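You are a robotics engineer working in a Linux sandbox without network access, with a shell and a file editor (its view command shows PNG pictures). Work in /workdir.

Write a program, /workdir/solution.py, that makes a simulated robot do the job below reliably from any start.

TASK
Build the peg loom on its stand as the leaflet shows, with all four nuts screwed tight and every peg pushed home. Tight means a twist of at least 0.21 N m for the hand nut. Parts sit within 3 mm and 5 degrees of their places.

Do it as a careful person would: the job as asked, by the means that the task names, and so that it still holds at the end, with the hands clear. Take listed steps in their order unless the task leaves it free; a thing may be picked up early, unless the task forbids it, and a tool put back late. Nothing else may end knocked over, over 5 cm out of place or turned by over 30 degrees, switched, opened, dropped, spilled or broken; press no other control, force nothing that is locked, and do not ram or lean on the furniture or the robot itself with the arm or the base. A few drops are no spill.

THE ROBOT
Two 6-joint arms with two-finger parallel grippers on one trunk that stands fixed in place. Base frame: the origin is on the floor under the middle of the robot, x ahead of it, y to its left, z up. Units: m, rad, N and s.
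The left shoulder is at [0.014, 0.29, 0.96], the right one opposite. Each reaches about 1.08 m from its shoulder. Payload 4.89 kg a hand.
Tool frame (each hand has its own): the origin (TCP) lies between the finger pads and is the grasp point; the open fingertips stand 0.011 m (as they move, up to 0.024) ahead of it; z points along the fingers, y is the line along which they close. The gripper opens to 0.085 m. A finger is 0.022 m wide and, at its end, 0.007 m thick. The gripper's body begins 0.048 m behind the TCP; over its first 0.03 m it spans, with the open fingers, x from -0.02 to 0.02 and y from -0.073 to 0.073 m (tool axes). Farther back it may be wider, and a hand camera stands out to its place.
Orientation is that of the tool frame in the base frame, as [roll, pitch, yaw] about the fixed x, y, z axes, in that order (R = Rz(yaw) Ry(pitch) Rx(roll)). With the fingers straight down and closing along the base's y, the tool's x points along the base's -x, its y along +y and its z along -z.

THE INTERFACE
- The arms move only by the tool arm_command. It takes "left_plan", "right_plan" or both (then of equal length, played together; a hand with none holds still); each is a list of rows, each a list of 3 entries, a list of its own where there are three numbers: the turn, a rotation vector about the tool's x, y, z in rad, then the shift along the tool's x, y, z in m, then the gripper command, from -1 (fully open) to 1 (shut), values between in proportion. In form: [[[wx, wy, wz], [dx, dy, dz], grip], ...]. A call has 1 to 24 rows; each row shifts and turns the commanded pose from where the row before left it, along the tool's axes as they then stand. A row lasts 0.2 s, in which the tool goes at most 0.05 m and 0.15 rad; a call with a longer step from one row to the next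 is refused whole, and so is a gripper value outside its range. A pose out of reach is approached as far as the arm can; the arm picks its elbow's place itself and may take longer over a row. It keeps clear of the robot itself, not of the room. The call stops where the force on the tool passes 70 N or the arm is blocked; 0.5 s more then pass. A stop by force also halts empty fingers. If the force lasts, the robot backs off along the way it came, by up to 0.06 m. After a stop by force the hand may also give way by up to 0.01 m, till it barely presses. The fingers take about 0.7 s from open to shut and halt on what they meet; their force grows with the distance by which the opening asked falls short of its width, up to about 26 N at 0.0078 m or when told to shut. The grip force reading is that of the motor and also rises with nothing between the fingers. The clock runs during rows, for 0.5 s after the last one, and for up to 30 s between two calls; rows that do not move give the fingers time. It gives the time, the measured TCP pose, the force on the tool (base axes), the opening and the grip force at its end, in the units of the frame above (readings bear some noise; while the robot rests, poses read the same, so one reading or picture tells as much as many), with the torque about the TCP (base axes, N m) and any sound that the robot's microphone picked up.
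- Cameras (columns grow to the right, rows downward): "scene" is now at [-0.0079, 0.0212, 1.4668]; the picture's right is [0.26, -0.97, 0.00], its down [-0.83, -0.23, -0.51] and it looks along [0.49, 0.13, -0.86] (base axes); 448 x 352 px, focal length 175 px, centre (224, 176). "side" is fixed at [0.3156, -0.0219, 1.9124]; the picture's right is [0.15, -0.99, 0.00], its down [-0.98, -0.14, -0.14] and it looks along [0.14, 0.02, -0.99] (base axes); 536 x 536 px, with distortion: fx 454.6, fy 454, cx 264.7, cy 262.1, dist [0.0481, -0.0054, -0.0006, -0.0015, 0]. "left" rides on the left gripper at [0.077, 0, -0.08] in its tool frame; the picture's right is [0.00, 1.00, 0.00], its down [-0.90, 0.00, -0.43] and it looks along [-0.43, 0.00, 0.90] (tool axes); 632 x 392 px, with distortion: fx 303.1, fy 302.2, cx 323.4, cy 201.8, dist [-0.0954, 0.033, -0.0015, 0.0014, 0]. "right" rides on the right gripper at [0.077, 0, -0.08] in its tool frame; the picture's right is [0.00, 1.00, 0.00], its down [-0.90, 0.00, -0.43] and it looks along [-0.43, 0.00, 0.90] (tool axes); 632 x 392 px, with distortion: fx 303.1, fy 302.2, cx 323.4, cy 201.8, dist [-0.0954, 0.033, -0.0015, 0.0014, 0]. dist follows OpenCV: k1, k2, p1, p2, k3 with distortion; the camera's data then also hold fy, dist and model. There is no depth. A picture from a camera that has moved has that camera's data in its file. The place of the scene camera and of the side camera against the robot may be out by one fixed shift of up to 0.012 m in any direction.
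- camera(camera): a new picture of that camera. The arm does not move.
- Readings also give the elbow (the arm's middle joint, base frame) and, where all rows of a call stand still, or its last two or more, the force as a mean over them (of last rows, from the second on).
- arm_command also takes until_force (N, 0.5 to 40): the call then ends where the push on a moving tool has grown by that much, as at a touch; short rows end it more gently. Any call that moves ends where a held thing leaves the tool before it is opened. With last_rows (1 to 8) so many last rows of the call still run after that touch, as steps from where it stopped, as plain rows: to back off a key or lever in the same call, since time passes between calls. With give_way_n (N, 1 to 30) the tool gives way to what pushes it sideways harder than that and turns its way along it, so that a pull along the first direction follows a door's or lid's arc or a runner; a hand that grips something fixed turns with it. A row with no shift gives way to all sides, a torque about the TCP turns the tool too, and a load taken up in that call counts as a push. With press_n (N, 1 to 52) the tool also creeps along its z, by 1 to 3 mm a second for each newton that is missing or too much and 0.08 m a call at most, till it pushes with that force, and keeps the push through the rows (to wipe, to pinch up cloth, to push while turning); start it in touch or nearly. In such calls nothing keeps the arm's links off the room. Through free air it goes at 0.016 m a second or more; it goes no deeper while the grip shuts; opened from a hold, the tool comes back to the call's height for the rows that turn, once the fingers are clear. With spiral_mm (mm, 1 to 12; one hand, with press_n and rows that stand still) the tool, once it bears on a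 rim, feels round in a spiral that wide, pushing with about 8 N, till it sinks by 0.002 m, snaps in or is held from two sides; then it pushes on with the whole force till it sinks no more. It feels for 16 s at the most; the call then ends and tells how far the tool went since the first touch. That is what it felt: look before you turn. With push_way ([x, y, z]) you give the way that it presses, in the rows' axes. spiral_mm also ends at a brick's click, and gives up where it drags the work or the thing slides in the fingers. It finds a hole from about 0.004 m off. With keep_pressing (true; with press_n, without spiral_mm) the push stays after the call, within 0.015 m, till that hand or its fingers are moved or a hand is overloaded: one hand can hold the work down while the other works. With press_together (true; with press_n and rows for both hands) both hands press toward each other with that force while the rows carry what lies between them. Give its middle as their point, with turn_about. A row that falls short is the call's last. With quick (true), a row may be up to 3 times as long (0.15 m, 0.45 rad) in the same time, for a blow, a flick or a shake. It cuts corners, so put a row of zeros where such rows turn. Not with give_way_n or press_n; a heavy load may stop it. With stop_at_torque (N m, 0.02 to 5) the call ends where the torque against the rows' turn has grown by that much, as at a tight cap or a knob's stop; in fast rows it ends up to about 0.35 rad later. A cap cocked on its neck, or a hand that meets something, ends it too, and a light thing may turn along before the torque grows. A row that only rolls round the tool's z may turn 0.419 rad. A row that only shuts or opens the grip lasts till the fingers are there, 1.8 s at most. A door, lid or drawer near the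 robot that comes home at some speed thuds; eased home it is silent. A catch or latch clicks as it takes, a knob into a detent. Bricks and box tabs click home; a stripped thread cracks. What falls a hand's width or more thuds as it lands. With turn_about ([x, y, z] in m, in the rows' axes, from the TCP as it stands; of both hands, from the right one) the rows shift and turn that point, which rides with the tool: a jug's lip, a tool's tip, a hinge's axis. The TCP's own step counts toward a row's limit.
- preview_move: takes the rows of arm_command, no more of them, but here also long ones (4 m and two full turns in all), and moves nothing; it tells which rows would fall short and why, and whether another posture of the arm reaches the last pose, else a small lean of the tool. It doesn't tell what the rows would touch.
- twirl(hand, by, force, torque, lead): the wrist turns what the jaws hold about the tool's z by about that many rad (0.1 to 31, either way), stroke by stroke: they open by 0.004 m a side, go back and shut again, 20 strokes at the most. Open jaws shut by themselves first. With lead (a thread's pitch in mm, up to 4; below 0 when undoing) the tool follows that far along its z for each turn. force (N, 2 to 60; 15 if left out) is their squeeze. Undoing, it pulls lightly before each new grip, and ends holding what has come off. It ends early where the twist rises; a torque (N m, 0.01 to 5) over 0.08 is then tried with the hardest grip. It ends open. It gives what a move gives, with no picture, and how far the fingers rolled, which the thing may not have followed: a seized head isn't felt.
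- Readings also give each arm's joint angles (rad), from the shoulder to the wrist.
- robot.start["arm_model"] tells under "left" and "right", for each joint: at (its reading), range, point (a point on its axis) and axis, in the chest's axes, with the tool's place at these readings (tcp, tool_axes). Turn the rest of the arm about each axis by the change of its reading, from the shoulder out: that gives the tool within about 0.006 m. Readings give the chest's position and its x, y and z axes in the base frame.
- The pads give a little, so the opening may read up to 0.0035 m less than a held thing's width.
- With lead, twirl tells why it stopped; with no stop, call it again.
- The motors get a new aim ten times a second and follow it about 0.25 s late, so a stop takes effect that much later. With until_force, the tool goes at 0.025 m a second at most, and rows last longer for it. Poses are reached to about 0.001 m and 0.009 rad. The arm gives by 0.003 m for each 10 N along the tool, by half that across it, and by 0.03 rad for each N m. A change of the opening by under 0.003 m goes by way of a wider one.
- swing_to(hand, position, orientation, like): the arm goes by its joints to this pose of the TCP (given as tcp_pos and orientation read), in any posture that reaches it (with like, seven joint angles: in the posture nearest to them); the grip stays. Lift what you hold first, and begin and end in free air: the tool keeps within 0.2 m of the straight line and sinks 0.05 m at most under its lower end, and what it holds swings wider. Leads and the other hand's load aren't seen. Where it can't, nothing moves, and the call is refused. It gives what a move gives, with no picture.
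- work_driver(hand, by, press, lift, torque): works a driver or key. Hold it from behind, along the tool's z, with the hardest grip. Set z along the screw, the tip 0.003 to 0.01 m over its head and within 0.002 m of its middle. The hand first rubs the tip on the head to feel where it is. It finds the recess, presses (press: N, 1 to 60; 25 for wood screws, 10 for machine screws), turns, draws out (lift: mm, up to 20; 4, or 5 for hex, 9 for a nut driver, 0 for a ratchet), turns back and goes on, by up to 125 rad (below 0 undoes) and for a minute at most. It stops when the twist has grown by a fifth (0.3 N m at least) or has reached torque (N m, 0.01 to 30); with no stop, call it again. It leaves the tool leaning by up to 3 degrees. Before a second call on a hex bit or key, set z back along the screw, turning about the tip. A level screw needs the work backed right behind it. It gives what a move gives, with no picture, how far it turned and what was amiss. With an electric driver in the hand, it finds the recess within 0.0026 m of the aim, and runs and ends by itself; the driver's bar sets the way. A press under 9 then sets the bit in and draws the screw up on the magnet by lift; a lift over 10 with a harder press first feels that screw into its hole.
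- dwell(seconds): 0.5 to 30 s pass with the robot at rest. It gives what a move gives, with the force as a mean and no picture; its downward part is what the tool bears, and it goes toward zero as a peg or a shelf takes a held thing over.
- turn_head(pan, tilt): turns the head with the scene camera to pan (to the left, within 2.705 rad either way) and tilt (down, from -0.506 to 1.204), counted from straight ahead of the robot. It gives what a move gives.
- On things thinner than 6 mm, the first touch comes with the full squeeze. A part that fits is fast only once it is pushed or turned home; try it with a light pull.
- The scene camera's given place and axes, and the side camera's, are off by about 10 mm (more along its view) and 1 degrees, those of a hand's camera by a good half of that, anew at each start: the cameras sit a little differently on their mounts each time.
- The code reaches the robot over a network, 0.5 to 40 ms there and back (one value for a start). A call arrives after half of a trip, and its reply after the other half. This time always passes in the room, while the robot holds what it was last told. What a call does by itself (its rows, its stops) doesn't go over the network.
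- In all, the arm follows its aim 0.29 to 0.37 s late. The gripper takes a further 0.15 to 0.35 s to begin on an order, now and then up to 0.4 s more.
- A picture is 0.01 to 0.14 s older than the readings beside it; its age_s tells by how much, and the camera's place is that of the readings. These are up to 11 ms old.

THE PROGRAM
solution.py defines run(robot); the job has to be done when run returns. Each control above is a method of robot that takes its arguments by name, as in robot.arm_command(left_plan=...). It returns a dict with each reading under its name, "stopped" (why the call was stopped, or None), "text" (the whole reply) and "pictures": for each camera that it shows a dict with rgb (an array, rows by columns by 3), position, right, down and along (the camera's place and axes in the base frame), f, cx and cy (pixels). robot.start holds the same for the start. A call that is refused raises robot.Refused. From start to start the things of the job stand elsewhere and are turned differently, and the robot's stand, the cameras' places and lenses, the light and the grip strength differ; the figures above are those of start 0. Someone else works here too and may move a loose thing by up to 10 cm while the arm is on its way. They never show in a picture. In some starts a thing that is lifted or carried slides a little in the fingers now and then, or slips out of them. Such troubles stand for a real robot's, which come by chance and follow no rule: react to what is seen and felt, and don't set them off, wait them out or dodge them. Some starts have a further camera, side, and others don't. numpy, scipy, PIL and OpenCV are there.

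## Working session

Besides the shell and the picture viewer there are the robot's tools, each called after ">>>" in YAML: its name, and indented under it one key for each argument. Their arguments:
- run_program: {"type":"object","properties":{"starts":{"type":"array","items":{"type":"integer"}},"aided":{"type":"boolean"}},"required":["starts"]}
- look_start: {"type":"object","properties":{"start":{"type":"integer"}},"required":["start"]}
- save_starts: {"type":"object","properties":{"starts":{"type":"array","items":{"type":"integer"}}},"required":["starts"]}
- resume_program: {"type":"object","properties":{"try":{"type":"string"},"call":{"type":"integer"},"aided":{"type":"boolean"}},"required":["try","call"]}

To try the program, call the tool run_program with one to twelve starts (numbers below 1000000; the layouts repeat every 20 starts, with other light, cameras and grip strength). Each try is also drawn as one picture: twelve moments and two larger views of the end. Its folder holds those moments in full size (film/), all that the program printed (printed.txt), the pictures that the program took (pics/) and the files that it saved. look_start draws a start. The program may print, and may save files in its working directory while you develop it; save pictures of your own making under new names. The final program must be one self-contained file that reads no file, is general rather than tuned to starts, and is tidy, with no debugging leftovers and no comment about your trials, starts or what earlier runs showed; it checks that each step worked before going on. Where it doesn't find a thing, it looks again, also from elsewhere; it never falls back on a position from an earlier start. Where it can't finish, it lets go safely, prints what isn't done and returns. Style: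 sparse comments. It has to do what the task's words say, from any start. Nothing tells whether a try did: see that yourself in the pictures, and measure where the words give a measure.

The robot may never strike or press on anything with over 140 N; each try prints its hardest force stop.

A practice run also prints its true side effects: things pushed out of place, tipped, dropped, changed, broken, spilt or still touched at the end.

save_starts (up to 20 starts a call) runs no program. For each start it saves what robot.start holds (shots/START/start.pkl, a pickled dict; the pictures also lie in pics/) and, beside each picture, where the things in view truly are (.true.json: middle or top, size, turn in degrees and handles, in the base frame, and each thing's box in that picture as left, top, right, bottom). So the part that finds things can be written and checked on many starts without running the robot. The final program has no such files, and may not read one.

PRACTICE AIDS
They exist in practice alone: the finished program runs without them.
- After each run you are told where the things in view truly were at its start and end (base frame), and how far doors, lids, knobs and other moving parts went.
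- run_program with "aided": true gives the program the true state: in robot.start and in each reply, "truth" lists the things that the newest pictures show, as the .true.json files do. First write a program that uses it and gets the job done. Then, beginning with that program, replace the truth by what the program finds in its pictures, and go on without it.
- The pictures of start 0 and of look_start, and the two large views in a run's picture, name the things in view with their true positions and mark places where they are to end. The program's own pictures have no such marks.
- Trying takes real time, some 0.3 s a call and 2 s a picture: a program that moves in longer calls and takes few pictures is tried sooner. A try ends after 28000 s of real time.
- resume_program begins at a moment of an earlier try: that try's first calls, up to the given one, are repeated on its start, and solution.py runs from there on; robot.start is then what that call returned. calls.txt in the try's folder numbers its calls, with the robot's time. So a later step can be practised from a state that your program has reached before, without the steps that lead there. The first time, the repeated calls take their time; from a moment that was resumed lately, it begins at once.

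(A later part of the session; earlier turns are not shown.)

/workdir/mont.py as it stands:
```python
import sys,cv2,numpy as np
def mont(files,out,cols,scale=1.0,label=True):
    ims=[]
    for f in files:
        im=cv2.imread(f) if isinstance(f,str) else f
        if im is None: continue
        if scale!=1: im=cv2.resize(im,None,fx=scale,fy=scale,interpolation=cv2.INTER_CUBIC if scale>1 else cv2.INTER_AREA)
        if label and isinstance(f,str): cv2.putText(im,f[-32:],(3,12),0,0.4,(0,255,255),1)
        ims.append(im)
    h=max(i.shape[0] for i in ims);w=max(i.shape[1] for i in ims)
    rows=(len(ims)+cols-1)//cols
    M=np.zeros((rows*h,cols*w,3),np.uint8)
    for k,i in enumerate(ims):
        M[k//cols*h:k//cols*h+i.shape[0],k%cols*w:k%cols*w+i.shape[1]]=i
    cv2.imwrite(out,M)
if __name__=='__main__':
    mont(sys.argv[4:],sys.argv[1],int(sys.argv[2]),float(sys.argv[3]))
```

View /workdir/v/a.png

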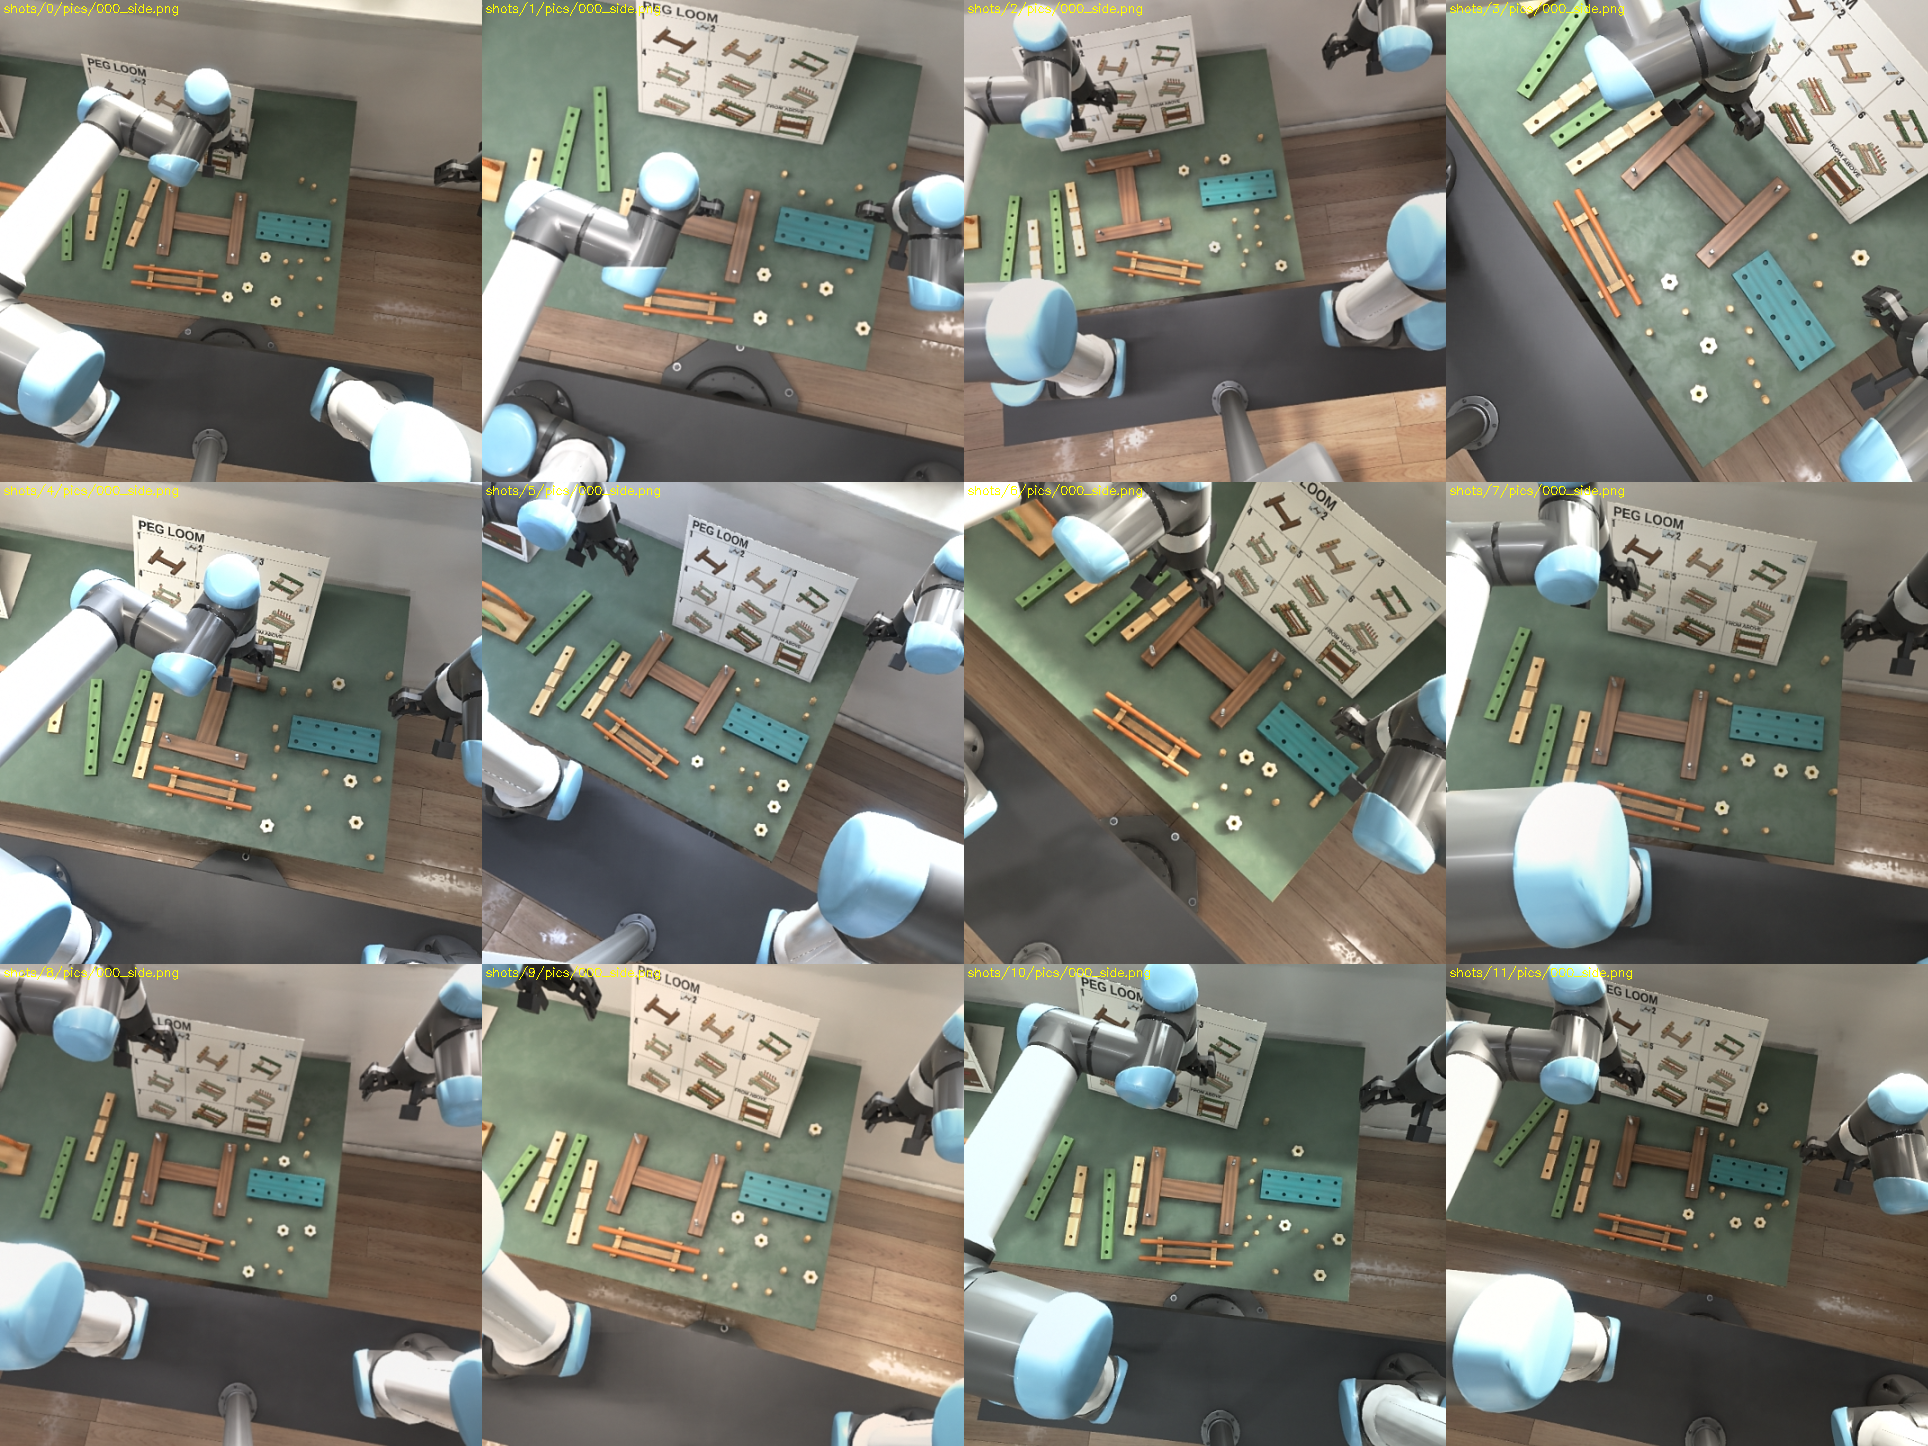

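View /workdir/v/b.png

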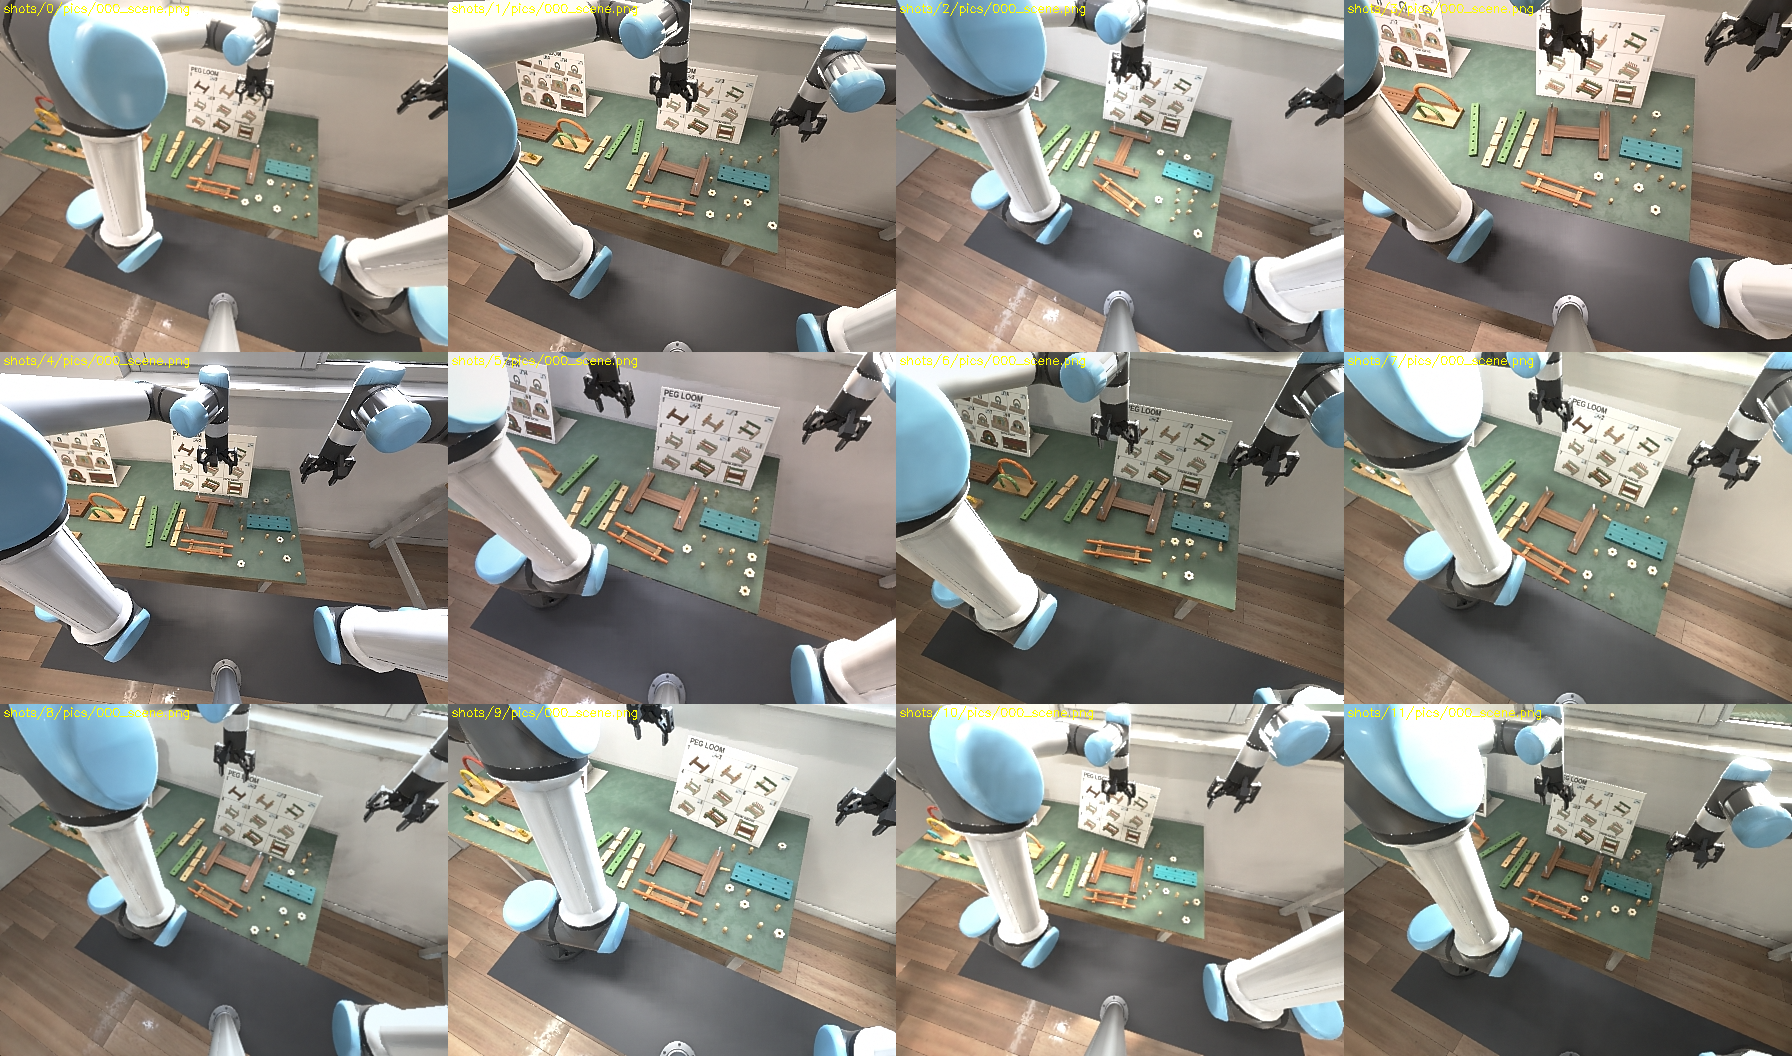

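```bash
cd /workdir; python3 mont.py v/a.png 4 0.9 $(for i in 12 13 14 15 16 17 18 19; do echo shots/$i/pics/000_side.png; done); python3 mont.py v/b.png 3 1 $(for i in 1 2 3 4 5 6 7 8 9 10 15 17; do echo shots/$i/pics/000_left.png; done)
python3 - <<'E'
import json,pickle,glob,collections
C=collections.Counter()
for f in glob.glob('shots/*/pics/*.true.json'):
    for t in json.load(open(f))['things']:
        C[(t['name'],tuple(t['size']),t['tilt'],tuple(t['foot_top_z']),tuple(sorted(t)))]+=1
for k,v in C.items(): print(k,v)
E
```

```text
('loom stand', (0.236, 0.21, 0.065), 0, (0.74, 0.805), ('box', 'centre', 'foot_top_z', 'name', 'size', 'tilt', 'yaw')) 77
('notched rail', (0.21, 0.026, 0.018), 0, (0.74, 0.758), ('box', 'centre', 'foot_top_z', 'name', 'size', 'tilt', 'yaw')) 112
('peg bar', (0.236, 0.028, 0.018), 0, (0.74, 0.758), ('box', 'centre', 'foot_top_z', 'name', 'size', 'tilt', 'yaw')) 115
('lease rod', (0.24, 0.012, 0.012), 0, (0.752, 0.764), ('box', 'centre', 'foot_top_z', 'name', 'size', 'tilt', 'yaw')) 86
('warp peg', (0.013, 0.013, 0.039), 0, (0.74, 0.779), ('box', 'centre', 'foot_top_z', 'name', 'size', 'tilt', 'yaw')) 321
('warp peg', (0.013, 0.013, 0.039), 0, (0.74, 0.779), ('centre', 'foot_top_z', 'name', 'size', 'tilt', 'yaw')) 387
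('notched rail', (0.21, 0.026, 0.018), 0, (0.74, 0.758), ('centre', 'foot_top_z', 'name', 'size', 'tilt', 'yaw')) 48
('peg bar', (0.236, 0.028, 0.018), 0, (0.74, 0.758), ('centre', 'foot_top_z', 'name', 'size', 'tilt', 'yaw')) 45
('lease rod', (0.24, 0.012, 0.012), 0, (0.752, 0.764), ('centre', 'foot_top_z', 'name', 'size', 'tilt', 'yaw')) 74
('loom stand', (0.236, 0.21, 0.065), 0, (0.74, 0.805), ('centre', 'foot_top_z', 'name', 'size', 'tilt', 'yaw')) 3
('warp peg', (0.013, 0.013, 0.039), 90, (0.739, 0.754), ('box', 'centre', 'foot_top_z', 'name', 'size', 'tilt', 'yaw')) 6
('warp peg', (0.013, 0.013, 0.039), 90, (0.737, 0.755), ('box', 'centre', 'foot_top_z', 'name', 'size', 'tilt', 'yaw')) 2
('warp peg', (0.013, 0.013, 0.039), 90, (0.737, 0.755), ('centre', 'foot_top_z', 'name', 'size', 'tilt', 'yaw')) 2
('warp peg', (0.013, 0.013, 0.039), 90, (0.739, 0.754), ('centre', 'foot_top_z', 'name', 'size', 'tilt', 'yaw')) 2
```

View /workdir/v/a.png

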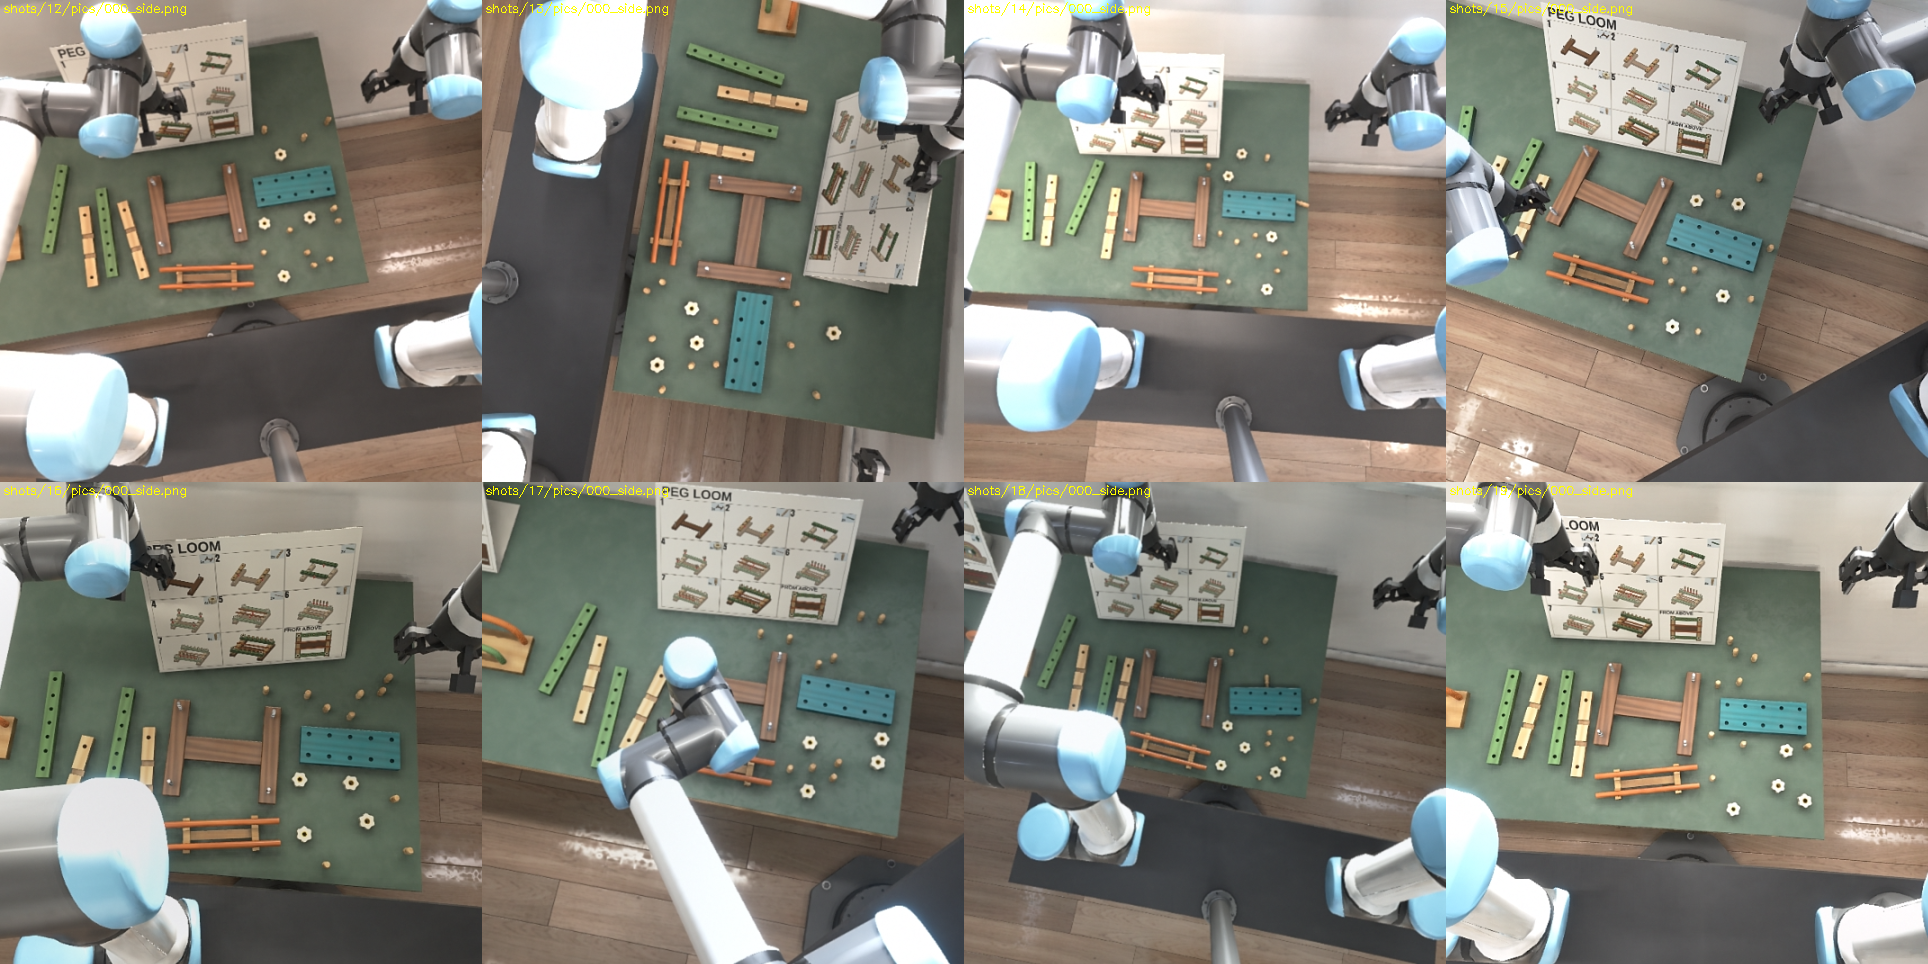

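View /workdir/v/b.png

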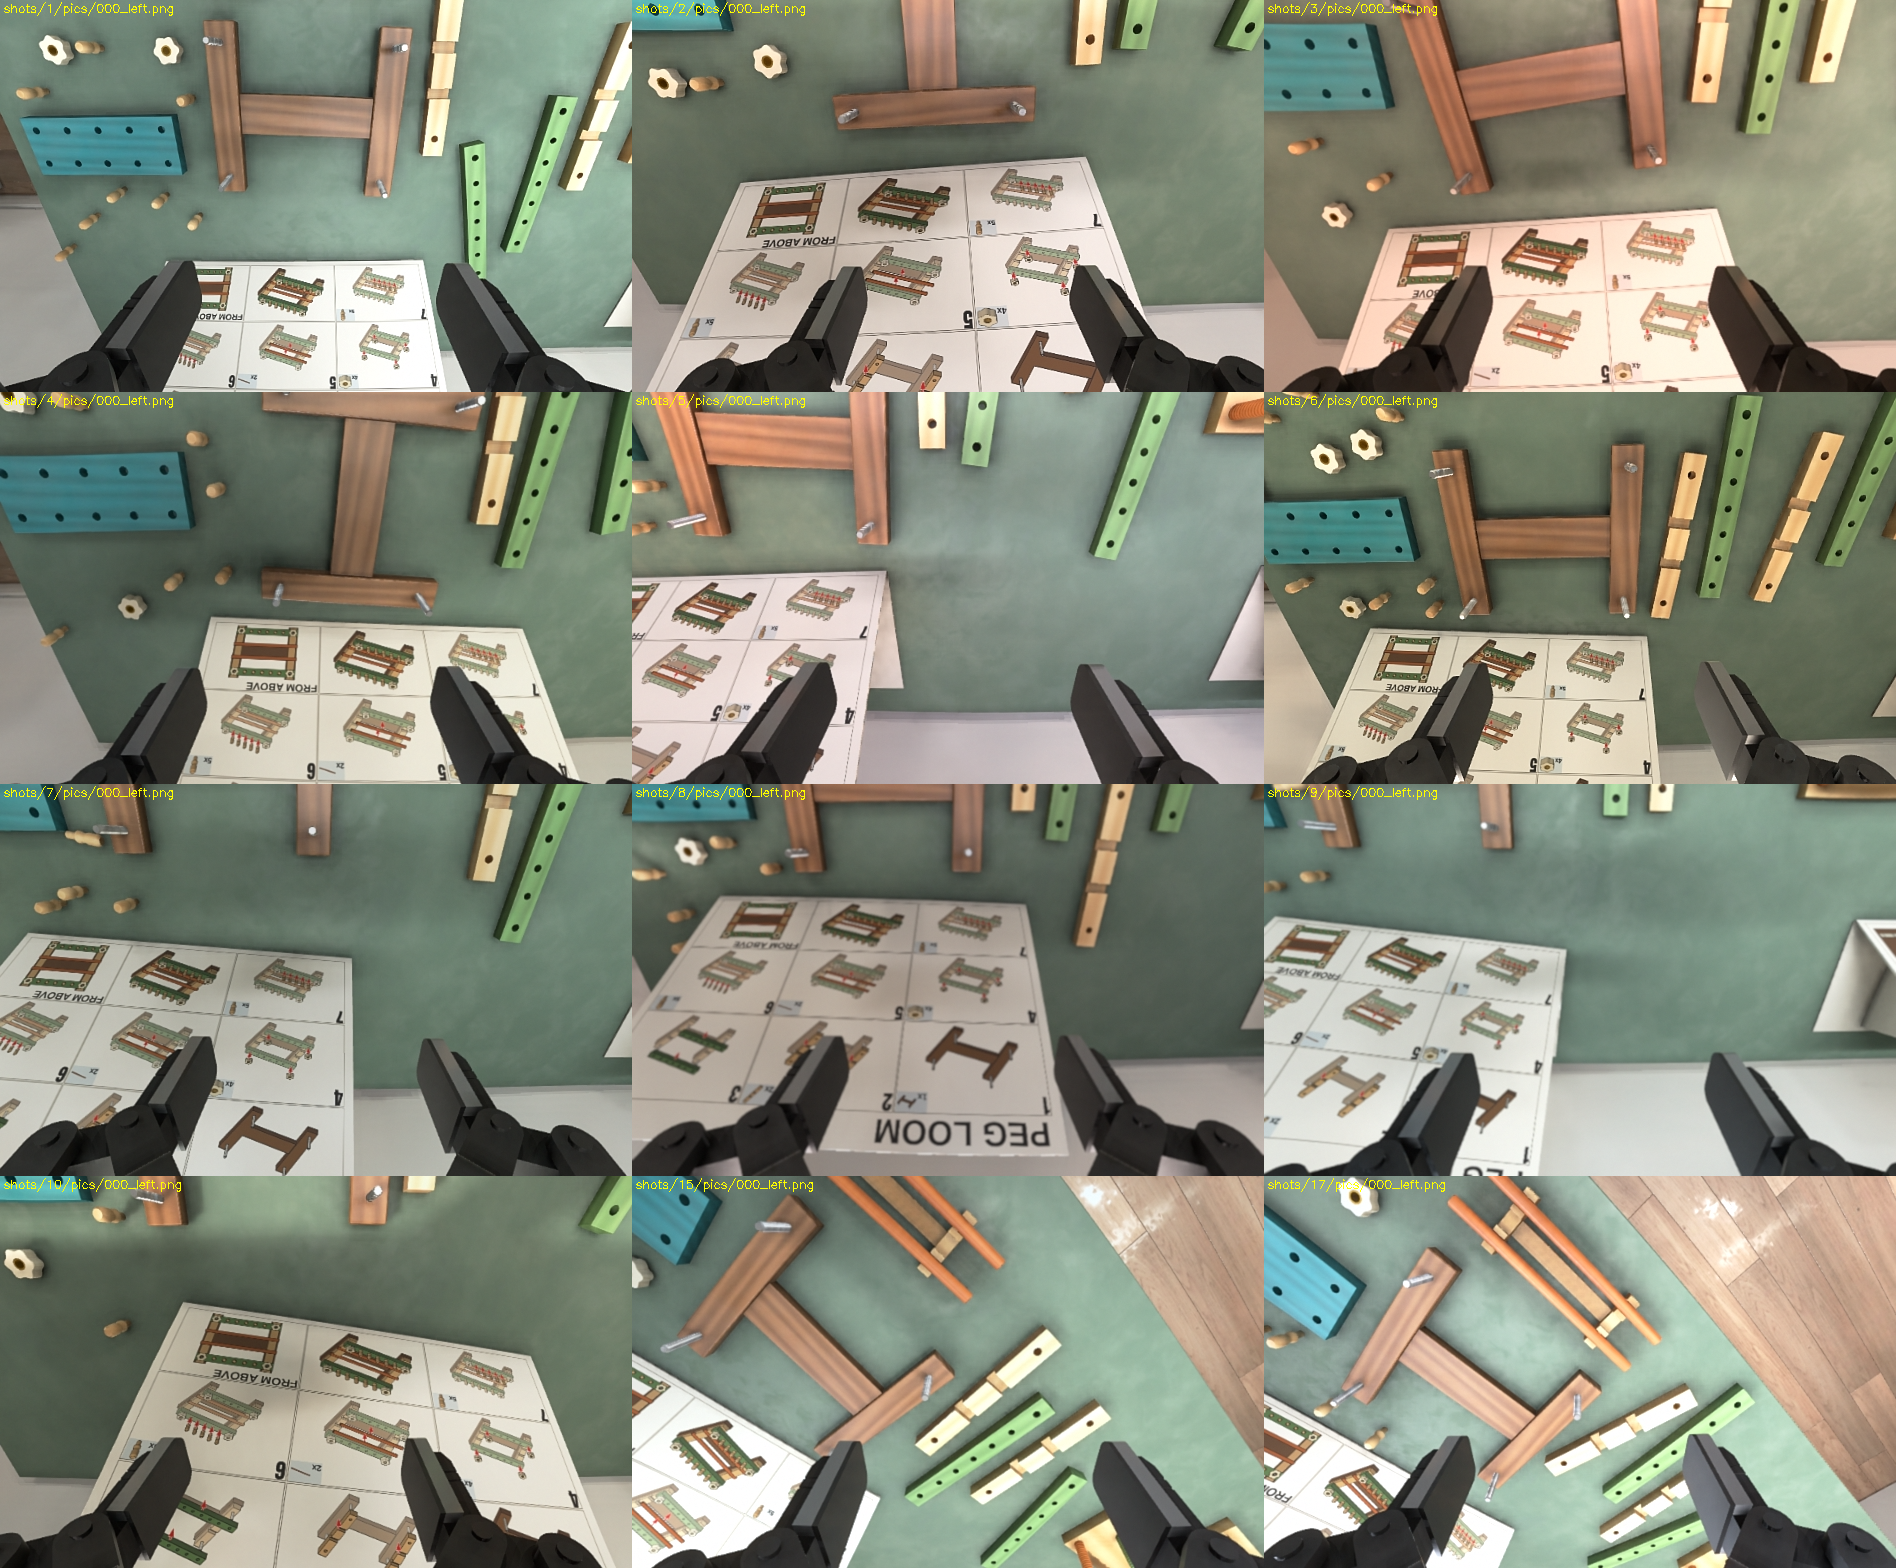

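>>> look_start:
  start: 15

```text
time_s: 0.0
left_tcp_pos: [0.6921, 0.2255, 0.9865]
left_orientation: [3.142, 0.0, -3.142]
left_contact_force: [-0.3, -0.4, 0.8]
left_ft_torque: [-0.02, -0.03, 0.0]
left_width: 0.0853
left_grasp_force: 0.0
left_joint angles: [0.094, 0.422, 0.0, 1.457, 1.88, 1.571, 0.094]
left_elbow: [0.2321, 0.3957, 1.3457]
right_tcp_pos: [0.6528, -0.3249, 1.0067]
right_orientation: [-3.142, 0.0, -3.141]
right_contact_force: [-0.1, 0.5, 0.1]
right_ft_torque: [0.01, -0.04, -0.01]
right_width: 0.0851
right_grasp_force: 0.1
right_joint angles: [-0.066, 0.267, 0.0, 1.618, 1.885, 1.571, -0.066]
right_elbow: [0.1715, -0.4197, 1.3693]
chest position: [-0.0002, 0.0001, 0.9599]
chest axes: [[1.0, -0.0002, 0.0], [0.0002, 1.0, 0.0], [0.0, 0.0, 1.0]]
head pan, tilt: [0.014, 0.888]
pictures: runs/002_start15/pics/000_scene.png, runs/002_start15/pics/000_right.png, runs/002_start15/pics/000_left.png, runs/002_start15/pics/000_side.png
```

```bash
cd /workdir; cat > solution.py <<'E'
import numpy as np, cv2, pickle, time
from scipy.spatial.transform import Rotation as Rot

def pose(r,h):
    return np.array(r[h+'_tcp_pos']), Rot.from_euler('xyz',r[h+'_orientation']).as_matrix()
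def down(yaw,pitch=0):
    return Rot.from_euler('z',yaw).as_matrix()@np.diag([-1.,1,-1])@Rot.from_euler('y',pitch).as_matrix()
def rows(p0,R0,p1,R1,g,step=0.045,ast=0.14):
    rv=Rot.from_matrix(R0.T@R1).as_rotvec()
    n=max(1,int(np.ceil(max(np.linalg.norm(p1-p0)/step,np.linalg.norm(rv)/ast))))
    out=[];R=R0
    for i in range(n):
        out.append([(rv/n).tolist(),(R.T@(p1-p0)/n).tolist(),g])
        R=R@Rot.from_rotvec(rv/n).as_matrix()
    return out
def run(robot):
    st={'r':robot.start}
    log=[]
    def go(h,p,R,g=-1):
        p0,R0=pose(st['r'],h)
        rs=rows(p0,R0,np.array(p,float),R,g)
        for i in range(0,len(rs),24):
            t=time.time()
            st['r']=robot.arm_command(**{h+'_plan':rs[i:i+24]})
            print('dt',time.time()-t,list(st['r'].get('pictures',{})))
        q,Q=pose(st['r'],h)
        print(h,p,'err',np.round((q-p)*1000,1),np.round(Rot.from_matrix(Q@R.T).as_rotvec(),4),st['r']['stopped'],st['r']['time_s'])
    def snap(h):
        t=time.time()
        r=robot.camera(camera=h)
        print('cam dt',time.time()-t,r.keys())
        log.append(r)
        return r
    go('left',[0.5,0.11,1.05],down(0))
    print(st['r']['text'])
    print(snap('left')['text'])
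    go('left',[0.60,0.14,0.98],down(0,-0.5)); snap('left')
    go('left',[0.60,0.04,0.90],down(0,-0.5)); snap('left')
    go('left',[0.60,0.14,0.88],down(0,-0.5)); snap('left')
    go('left',[0.60,0.24,0.90],down(0,-0.5)); snap('left')
    go('left',[0.52,0.11,0.90],down(0)); snap('left')
    go('left',[0.40,0.11,0.88],down(0)); snap('left')
    go('left',[0.32,0.16,0.84],down(0)); snap('left')
    go('left',[0.46,0.32,0.86],down(0)); snap('left')
    go('left',[0.46,0.32,0.86],down(np.pi/2)); snap('left')
    go('left',[0.46,0.36,1.05],down(0)); snap('left')
    go('right',[0.42,-0.15,1.0],down(0)); snap('right')
    go('right',[0.38,-0.15,0.83],down(0)); snap('right')
    go('right',[0.34,-0.08,0.81],down(0)); snap('right')
    go('right',[0.52,-0.14,0.83],down(0)); snap('right')
    go('right',[0.60,-0.18,0.81],down(0)); snap('right')
    pickle.dump(log,open('log.pkl','wb'))
E
```

```text
(no output)
```

>>> run_program:
  starts: [0]
  aided: true

```text
start 0: the program ran to its end; ended at 27 s after 32 calls; force stops 0; side effects: none; picture: runs/003_start0/film.png
truly, at the start (base frame, m): loom stand middle [0.492, 0.11, 0.773], turned -90.0 degrees; notched rail middle [0.504, 0.284, 0.749], turned 168.0 degrees; peg bar middle [0.444, 0.354, 0.749], turned -2.0 degrees; lease rod middle [0.301, 0.163, 0.758], turned -89.0 degrees; warp peg middle [0.302, -0.248, 0.76], turned -75.0 degrees; warp peg middle [0.655, -0.158, 0.76], turned -60.0 degrees; warp peg middle [0.378, -0.239, 0.76], turned -24.0 degrees; warp peg middle [0.275, -0.198, 0.76], turned -45.0 degrees; warp peg middle [0.421, -0.181, 0.76], turned 166.0 degrees; notched rail middle [0.507, 0.426, 0.749], turned 2.0 degrees; peg bar middle [0.452, 0.495, 0.749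], turned 10.0 degrees; lease rod middle [0.345, 0.164, 0.758], turned -89.0 degrees; warp peg middle [0.641, -0.195, 0.76], turned 171.0 degrees; warp peg middle [0.606, -0.256, 0.76], turned -65.0 degrees; warp peg middle [0.436, -0.255, 0.76], turned -75.0 degrees; warp peg middle [0.373, -0.16, 0.76], turned 7.0 degrees
truly, at the end (base frame, m): loom stand middle [0.492, 0.11, 0.773], turned -90.0 degrees; notched rail middle [0.504, 0.284, 0.749], turned 168.0 degrees; peg bar middle [0.444, 0.354, 0.749], turned -2.0 degrees; lease rod middle [0.301, 0.163, 0.758], turned -89.0 degrees; warp peg middle [0.302, -0.248, 0.76], turned -75.0 degrees; warp peg middle [0.655, -0.158, 0.76], turned -60.0 degrees; warp peg middle [0.378, -0.239, 0.76], turned -24.0 degrees; warp peg middle [0.275, -0.198, 0.76], turned -45.0 degrees; warp peg middle [0.421, -0.181, 0.76], turned 166.0 degrees; notched rail middle [0.507, 0.426, 0.749], turned 2.0 degrees; peg bar middle [0.452, 0.495, 0.749], turned 10.0 degrees; lease rod middle [0.345, 0.164, 0.758], turned -89.0 degrees; warp peg middle [0.641, -0.195, 0.76], turned 171.0 degrees; warp peg middle [0.606, -0.256, 0.76], turned -65.0 degrees; warp peg middle [0.436, -0.255, 0.76], turned -75.0 degrees; warp peg middle [0.373, -0.16, 0.76], turned 7.0 degrees
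])
dt 0.6430261135101318 []
left [0.6, 0.14, 0.88] err [5.6 2.6 3.2] [-0.0075 -0.006  -0.0005] None 5.8
cam dt 0.7052891254425049 dict_keys(['stopped', 'text', 'taken', 'truth', 'pictures'])
dt 0.6465086936950684 []
left [0.6, 0.24, 0.9] err [-2.3  0.7 -0.5] [ 0.0005  0.004  -0.0013] None 7.1
cam dt 0.6680865287780762 dict_keys(['stopped', 'text', 'taken', 'truth', 'pictures'])
dt 0.7783763408660889 []
left [0.52, 0.11, 0.9] err [ 4.5 -2.9  2.4] [ 0.0086 -0.005  -0.0006] None 8.6
cam dt 0.8868341445922852 dict_keys(['stopped', 'text', 'taken', 'truth', 'pictures'])
dt 0.7070298194885254 []
left [0.4, 0.11, 0.88] err [-0.3  0.8  1. ] [-0.0056  0.003   0.0006] None 10.1
cam dt 0.8534200191497803 dict_keys(['stopped', 'text', 'taken', 'truth', 'pictures'])
dt 0.649785041809082 []
left [0.32, 0.16, 0.84] err [-4.1 -2.  -2.5] [-0.0016  0.003  -0.0006] None 11.4
cam dt 0.8481419086456299 dict_keys(['stopped', 'text', 'taken', 'truth', 'pictures'])
dt 0.933058500289917 []
left [0.46, 0.32, 0.86] err [3.  0.1 1.1] [-0.0004  0.003  -0.0016] None 13.1
cam dt 0.9317300319671631 dict_keys(['stopped', 'text', 'taken', 'truth', 'pictures'])
dt 1.3808505535125732 []
left [0.46, 0.32, 0.86] err [-2.5  1.5 -0.4] [ 0.003  -0.0066  0.0058] None 16.2
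cam dt 0.9475579261779785 dict_keys(['stopped', 'text', 'taken', 'truth', 'pictures'])
dt 1.3487317562103271 []
left [0.46, 0.36, 1.05] err [-0.5 -0.5 -0.4] [ 0.0016 -0.002  -0.0004] None 19.3
cam dt 0.9576053619384766 dict_keys(['stopped', 'text', 'taken', 'truth', 'pictures'])
dt 1.1135494709014893 []
right [0.42, -0.15, 1.0] err [ 0.3  3.2 -2.5] [-0.0016 -0.002   0.0006] None 21.7
cam dt 0.8669264316558838 dict_keys(['stopped', 'text', 'taken', 'truth', 'pictures'])
dt 0.7278058528900146 []
right [0.38, -0.15, 0.83] err [ 1.8 -2.3  1.3] [0.0004 0.     0.0006] None 23.2
cam dt 0.8521304130554199 dict_keys(['stopped', 'text', 'taken', 'truth', 'pictures'])
dt 0.5987231731414795 []
right [0.34, -0.08, 0.81] err [-1.7 -1.3 -1.4] [-0.0036 -0.002   0.0006] None 24.3
cam dt 0.8315396308898926 dict_keys(['stopped', 'text', 'taken', 'truth', 'pictures'])
dt 0.8370664119720459 []
right [0.52, -0.14, 0.83] err [-1.2  1.3  5. ] [ 0.0046  0.005  -0.0004] None 26.0
cam dt 0.827531099319458 dict_keys(['stopped', 'text', 'taken', 'truth', 'pictures'])
dt 0.6865549087524414 []
right [0.6, -0.18, 0.81] err [ 0.3  0.5 -3. ] [ 0.0006 -0.002   0.0006] None 27.4
cam dt 0.8581047058105469 dict_keys(['stopped', 'text', 'taken', 'truth', 'pictures'])
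```

```bash
cd /workdir; ls runs/003_start0 runs/003_start0/*/; head -60 runs/003_start0/printed.txt | cut -c1-400; cat runs/003_start0/calls.txt | cut -c1-200 | head; python3 - <<'E'
import cv2,glob
from mont import mont
fs=sorted(glob.glob('runs/003_start0/pics/*.png'))
print(fs)
E
```

```text
runs/003_start0:
calls.txt
film
film.png
log.pkl
pics
printed.txt
solution.py

runs/003_start0/film/:
00_0s.png
01_0s.png
02_6s.png
03_6s.png
04_11s.png
05_11s.png
06_19s.png
07_19s.png
08_24s.png
09_24s.png
10_27s.png
11_27s.png

runs/003_start0/pics/:
000_left.json
000_left.png
000_right.json
000_right.png
000_scene.json
000_scene.png
000_side.json
000_side.png
002_left.json
002_left.png
004_left.json
004_left.png
006_left.json
006_left.png
009_left.json
009_left.png
011_left.json
011_left.png
013_left.json
013_left.png
015_left.json
015_left.png
018_left.json
018_left.png
020_left.json
020_left.png
022_left.json
022_left.png
025_left.json
025_left.png
027_right.json
027_right.png
029_right.json
029_right.png
032_right.json
032_right.png
034_right.json
034_right.png
036_right.json
036_right.png
dt 0.8692734241485596 []
left [0.5, 0.11, 1.05] err [ 2.5 -1.5  0.2] [-0.0016 -0.003   0.0016] None 1.5
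time_s: 1.5
left_tcp_pos: [0.5025, 0.1085, 1.0502]
left_orientation: [-3.14, 0.003, -3.14]
left_contact_force: [0.2, 0.1, 0.0]
left_ft_torque: [-0.01, 0.0, 0.0]
left_width: 0.0852
left_grasp_force: 0.1
left_joint angles: [0.363, 0.099, 0.0, 1.705, 1.808, 1.571, 0.365]
left_elbow: [0.0962, 0.3983, 1.3842]
right_tcp_pos: [0.5964, -0.4501, 1.0827]
right_orientation: [-3.142, 0.0, -3.141]
right_contact_force: [-0.7, 0.4, 0.4]
right_ft_torque: [0.0, -0.01, -0.01]
right_width: 0.085
right_grasp_force: 0.1
right_joint angles: [-0.309, 0.077, 0.0, 1.646, 1.723, 1.569, -0.309]
right_elbow: [0.0917, -0.4205, 1.3858]
left joints allow a turn about the tool's z of: [3.316, -2.618]
chest position: [-0.0001, -0.0, 0.9601]
chest axes: [[1.0, 0.0001, 0.0], [-0.0001, 1.0, 0.0], [0.0, 0.0, 1.0]]
head pan, tilt: [0.265, 1.038]
cam dt 1.008744478225708 dict_keys(['stopped', 'text', 'taken', 'truth', 'pictures'])
taken
dt 0.7274661064147949 []
left [0.6, 0.14, 0.98] err [0.6 0.6 0. ] [ 0.0014  0.008  -0.0008] None 3.0
cam dt 0.7499275207519531 dict_keys(['stopped', 'text', 'taken', 'truth', 'pictures'])
dt 0.7492175102233887 []
left [0.6, 0.04, 0.9] err [-7.4 -1.7 -3.6] [ 0.0031 -0.003   0.0001] None 4.5
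cam dt 0.7461085319519043 dict_keys(['stopped', 'text', 'taken', 'truth', 'pictures'])
dt 0.6430261135101318 []
left [0.6, 0.14, 0.88] err [5.6 2.6 3.2] [-0.0075 -0.006  -0.0005] None 5.8
cam dt 0.7052891254425049 dict_keys(['stopped', 'text', 'taken', 'truth', 'pictures'])
dt 0.6465086936950684 []
left [0.6, 0.24, 0.9] err [-2.3  0.7 -0.5] [ 0.0005  0.004  -0.0013] None 7.1
cam dt 0.6680865287780762 dict_keys(['stopped', 'text', 'taken', 'truth', 'pictures'])
dt 0.7783763408660889 []
left [0.52, 0.11, 0.9] err [ 4.5 -2.9  2.4] [ 0.0086 -0.005  -0.0006] None 8.6
cam dt 0.8868341445922852 dict_keys(['stopped', 'text', 'taken', 'truth', 'pictures'])
dt 0.7070298194885254 []
left [0.4, 0.11, 0.88] err [-0.3  0.8  1. ] [-0.0056  0.003   0.0006] None 10.1
cam dt 0.8534200191497803 dict_keys(['stopped', 'text', 'taken', 'truth', 'pictures'])
dt 0.649785041809082 []
left [0.32, 0.16, 0.84] err [-4.1 -2.  -2.5] [-0.0016  0.003  -0.0006] None 11.4
cam dt 0.8481419086456299 dict_keys(['stopped', 'text', 'taken', 'truth', 'pictures'])
dt 0.933058500289917 []
left [0.46, 0.32, 0.86] err [3.  0.1 1.1] [-0.0004  0.003  -0.0016] None 13.1
cam dt 0.9317300319671631 dict_keys(['stopped', 'text', 'taken', 'truth', 'pictures'])
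dt 1.3808505535125732 []
left [0.46, 0.32, 0.86] err [-2.5  1.5 -0.4] [ 0.003  -0.0066  0.0058] None 16.2
cam dt 0.9475579261779785 dict_keys(['stopped', 'text', 'taken', 'truth', 'pictures'])
dt 1.3487317562103271 []
left [0.46, 0.36, 1.05] err [-0.5 -0.5 -0.4] [ 0.0016 -0.002  -0.0004] None 19.3
cam dt 0.9576053619384766 dict_keys(['stopped', 'text', 'taken', 'truth', 'pictures'])
dt 1.1135494709014893 []
right [0.42, -0.15, 1.0] err [ 0.3  3.2 -2.5] [-0.0016 -0.002   0.0006] None 21.7
cam dt 0.8669264316558838 dict_keys(['stopped', 'text', 'taken', 'truth', 'pictures'])
dt 0.7278058528900146 []
right [0.38, -0.15, 0.83] err [ 1.8 -2.3  1.3] [0.0004 0.     0.0006] None 23.2
1 1.5 s arm_command
2 1.6 s camera
3 3.0 s arm_command
4 3.1 s camera
5 4.5 s arm_command
6 4.5 s camera
7 5.8 s arm_command
8 5.8 s camera
9 7.1 s arm_command
10 7.1 s camera
['runs/003_start0/pics/000_left.png', 'runs/003_start0/pics/000_right.png', 'runs/003_start0/pics/000_scene.png', 'runs/003_start0/pics/000_side.png', 'runs/003_start0/pics/002_left.png', 'runs/003_start0/pics/004_left.png', 'runs/003_start0/pics/006_left.png', 'runs/003_start0/pics/009_left.png', 'runs/003_start0/pics/011_left.png', 'runs/003_start0/pics/013_left.png', 'runs/003_start0/pics/015_left.png', 'runs/003_start0/pics/018_left.png', 'runs/003_start0/pics/020_left.png', 'runs/003_start0/pics/022_left.png', 'runs/003_start0/pics/025_left.png', 'runs/003_start0/pics/027_right.png', 'runs/003_start0/pics/029_right.png', 'runs/003_start0/pics/032_right.png', 'runs/003_start0/pics/034_right.png', 'runs/003_start0/pics/036_right.png']
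```

```bash
cd /workdir; python3 - <<'E'
import cv2,glob
from mont import mont
fs=sorted(glob.glob('runs/003_start0/pics/*.png'))[4:]
mont([cv2.rotate(cv2.imread(f),cv2.ROTATE_180) for f in fs[1:5]],'v/a.png',2,1.55)
mont(fs[:1]+fs[5:],'v/b.png',3,1)
E
```

```text
(no output)
```

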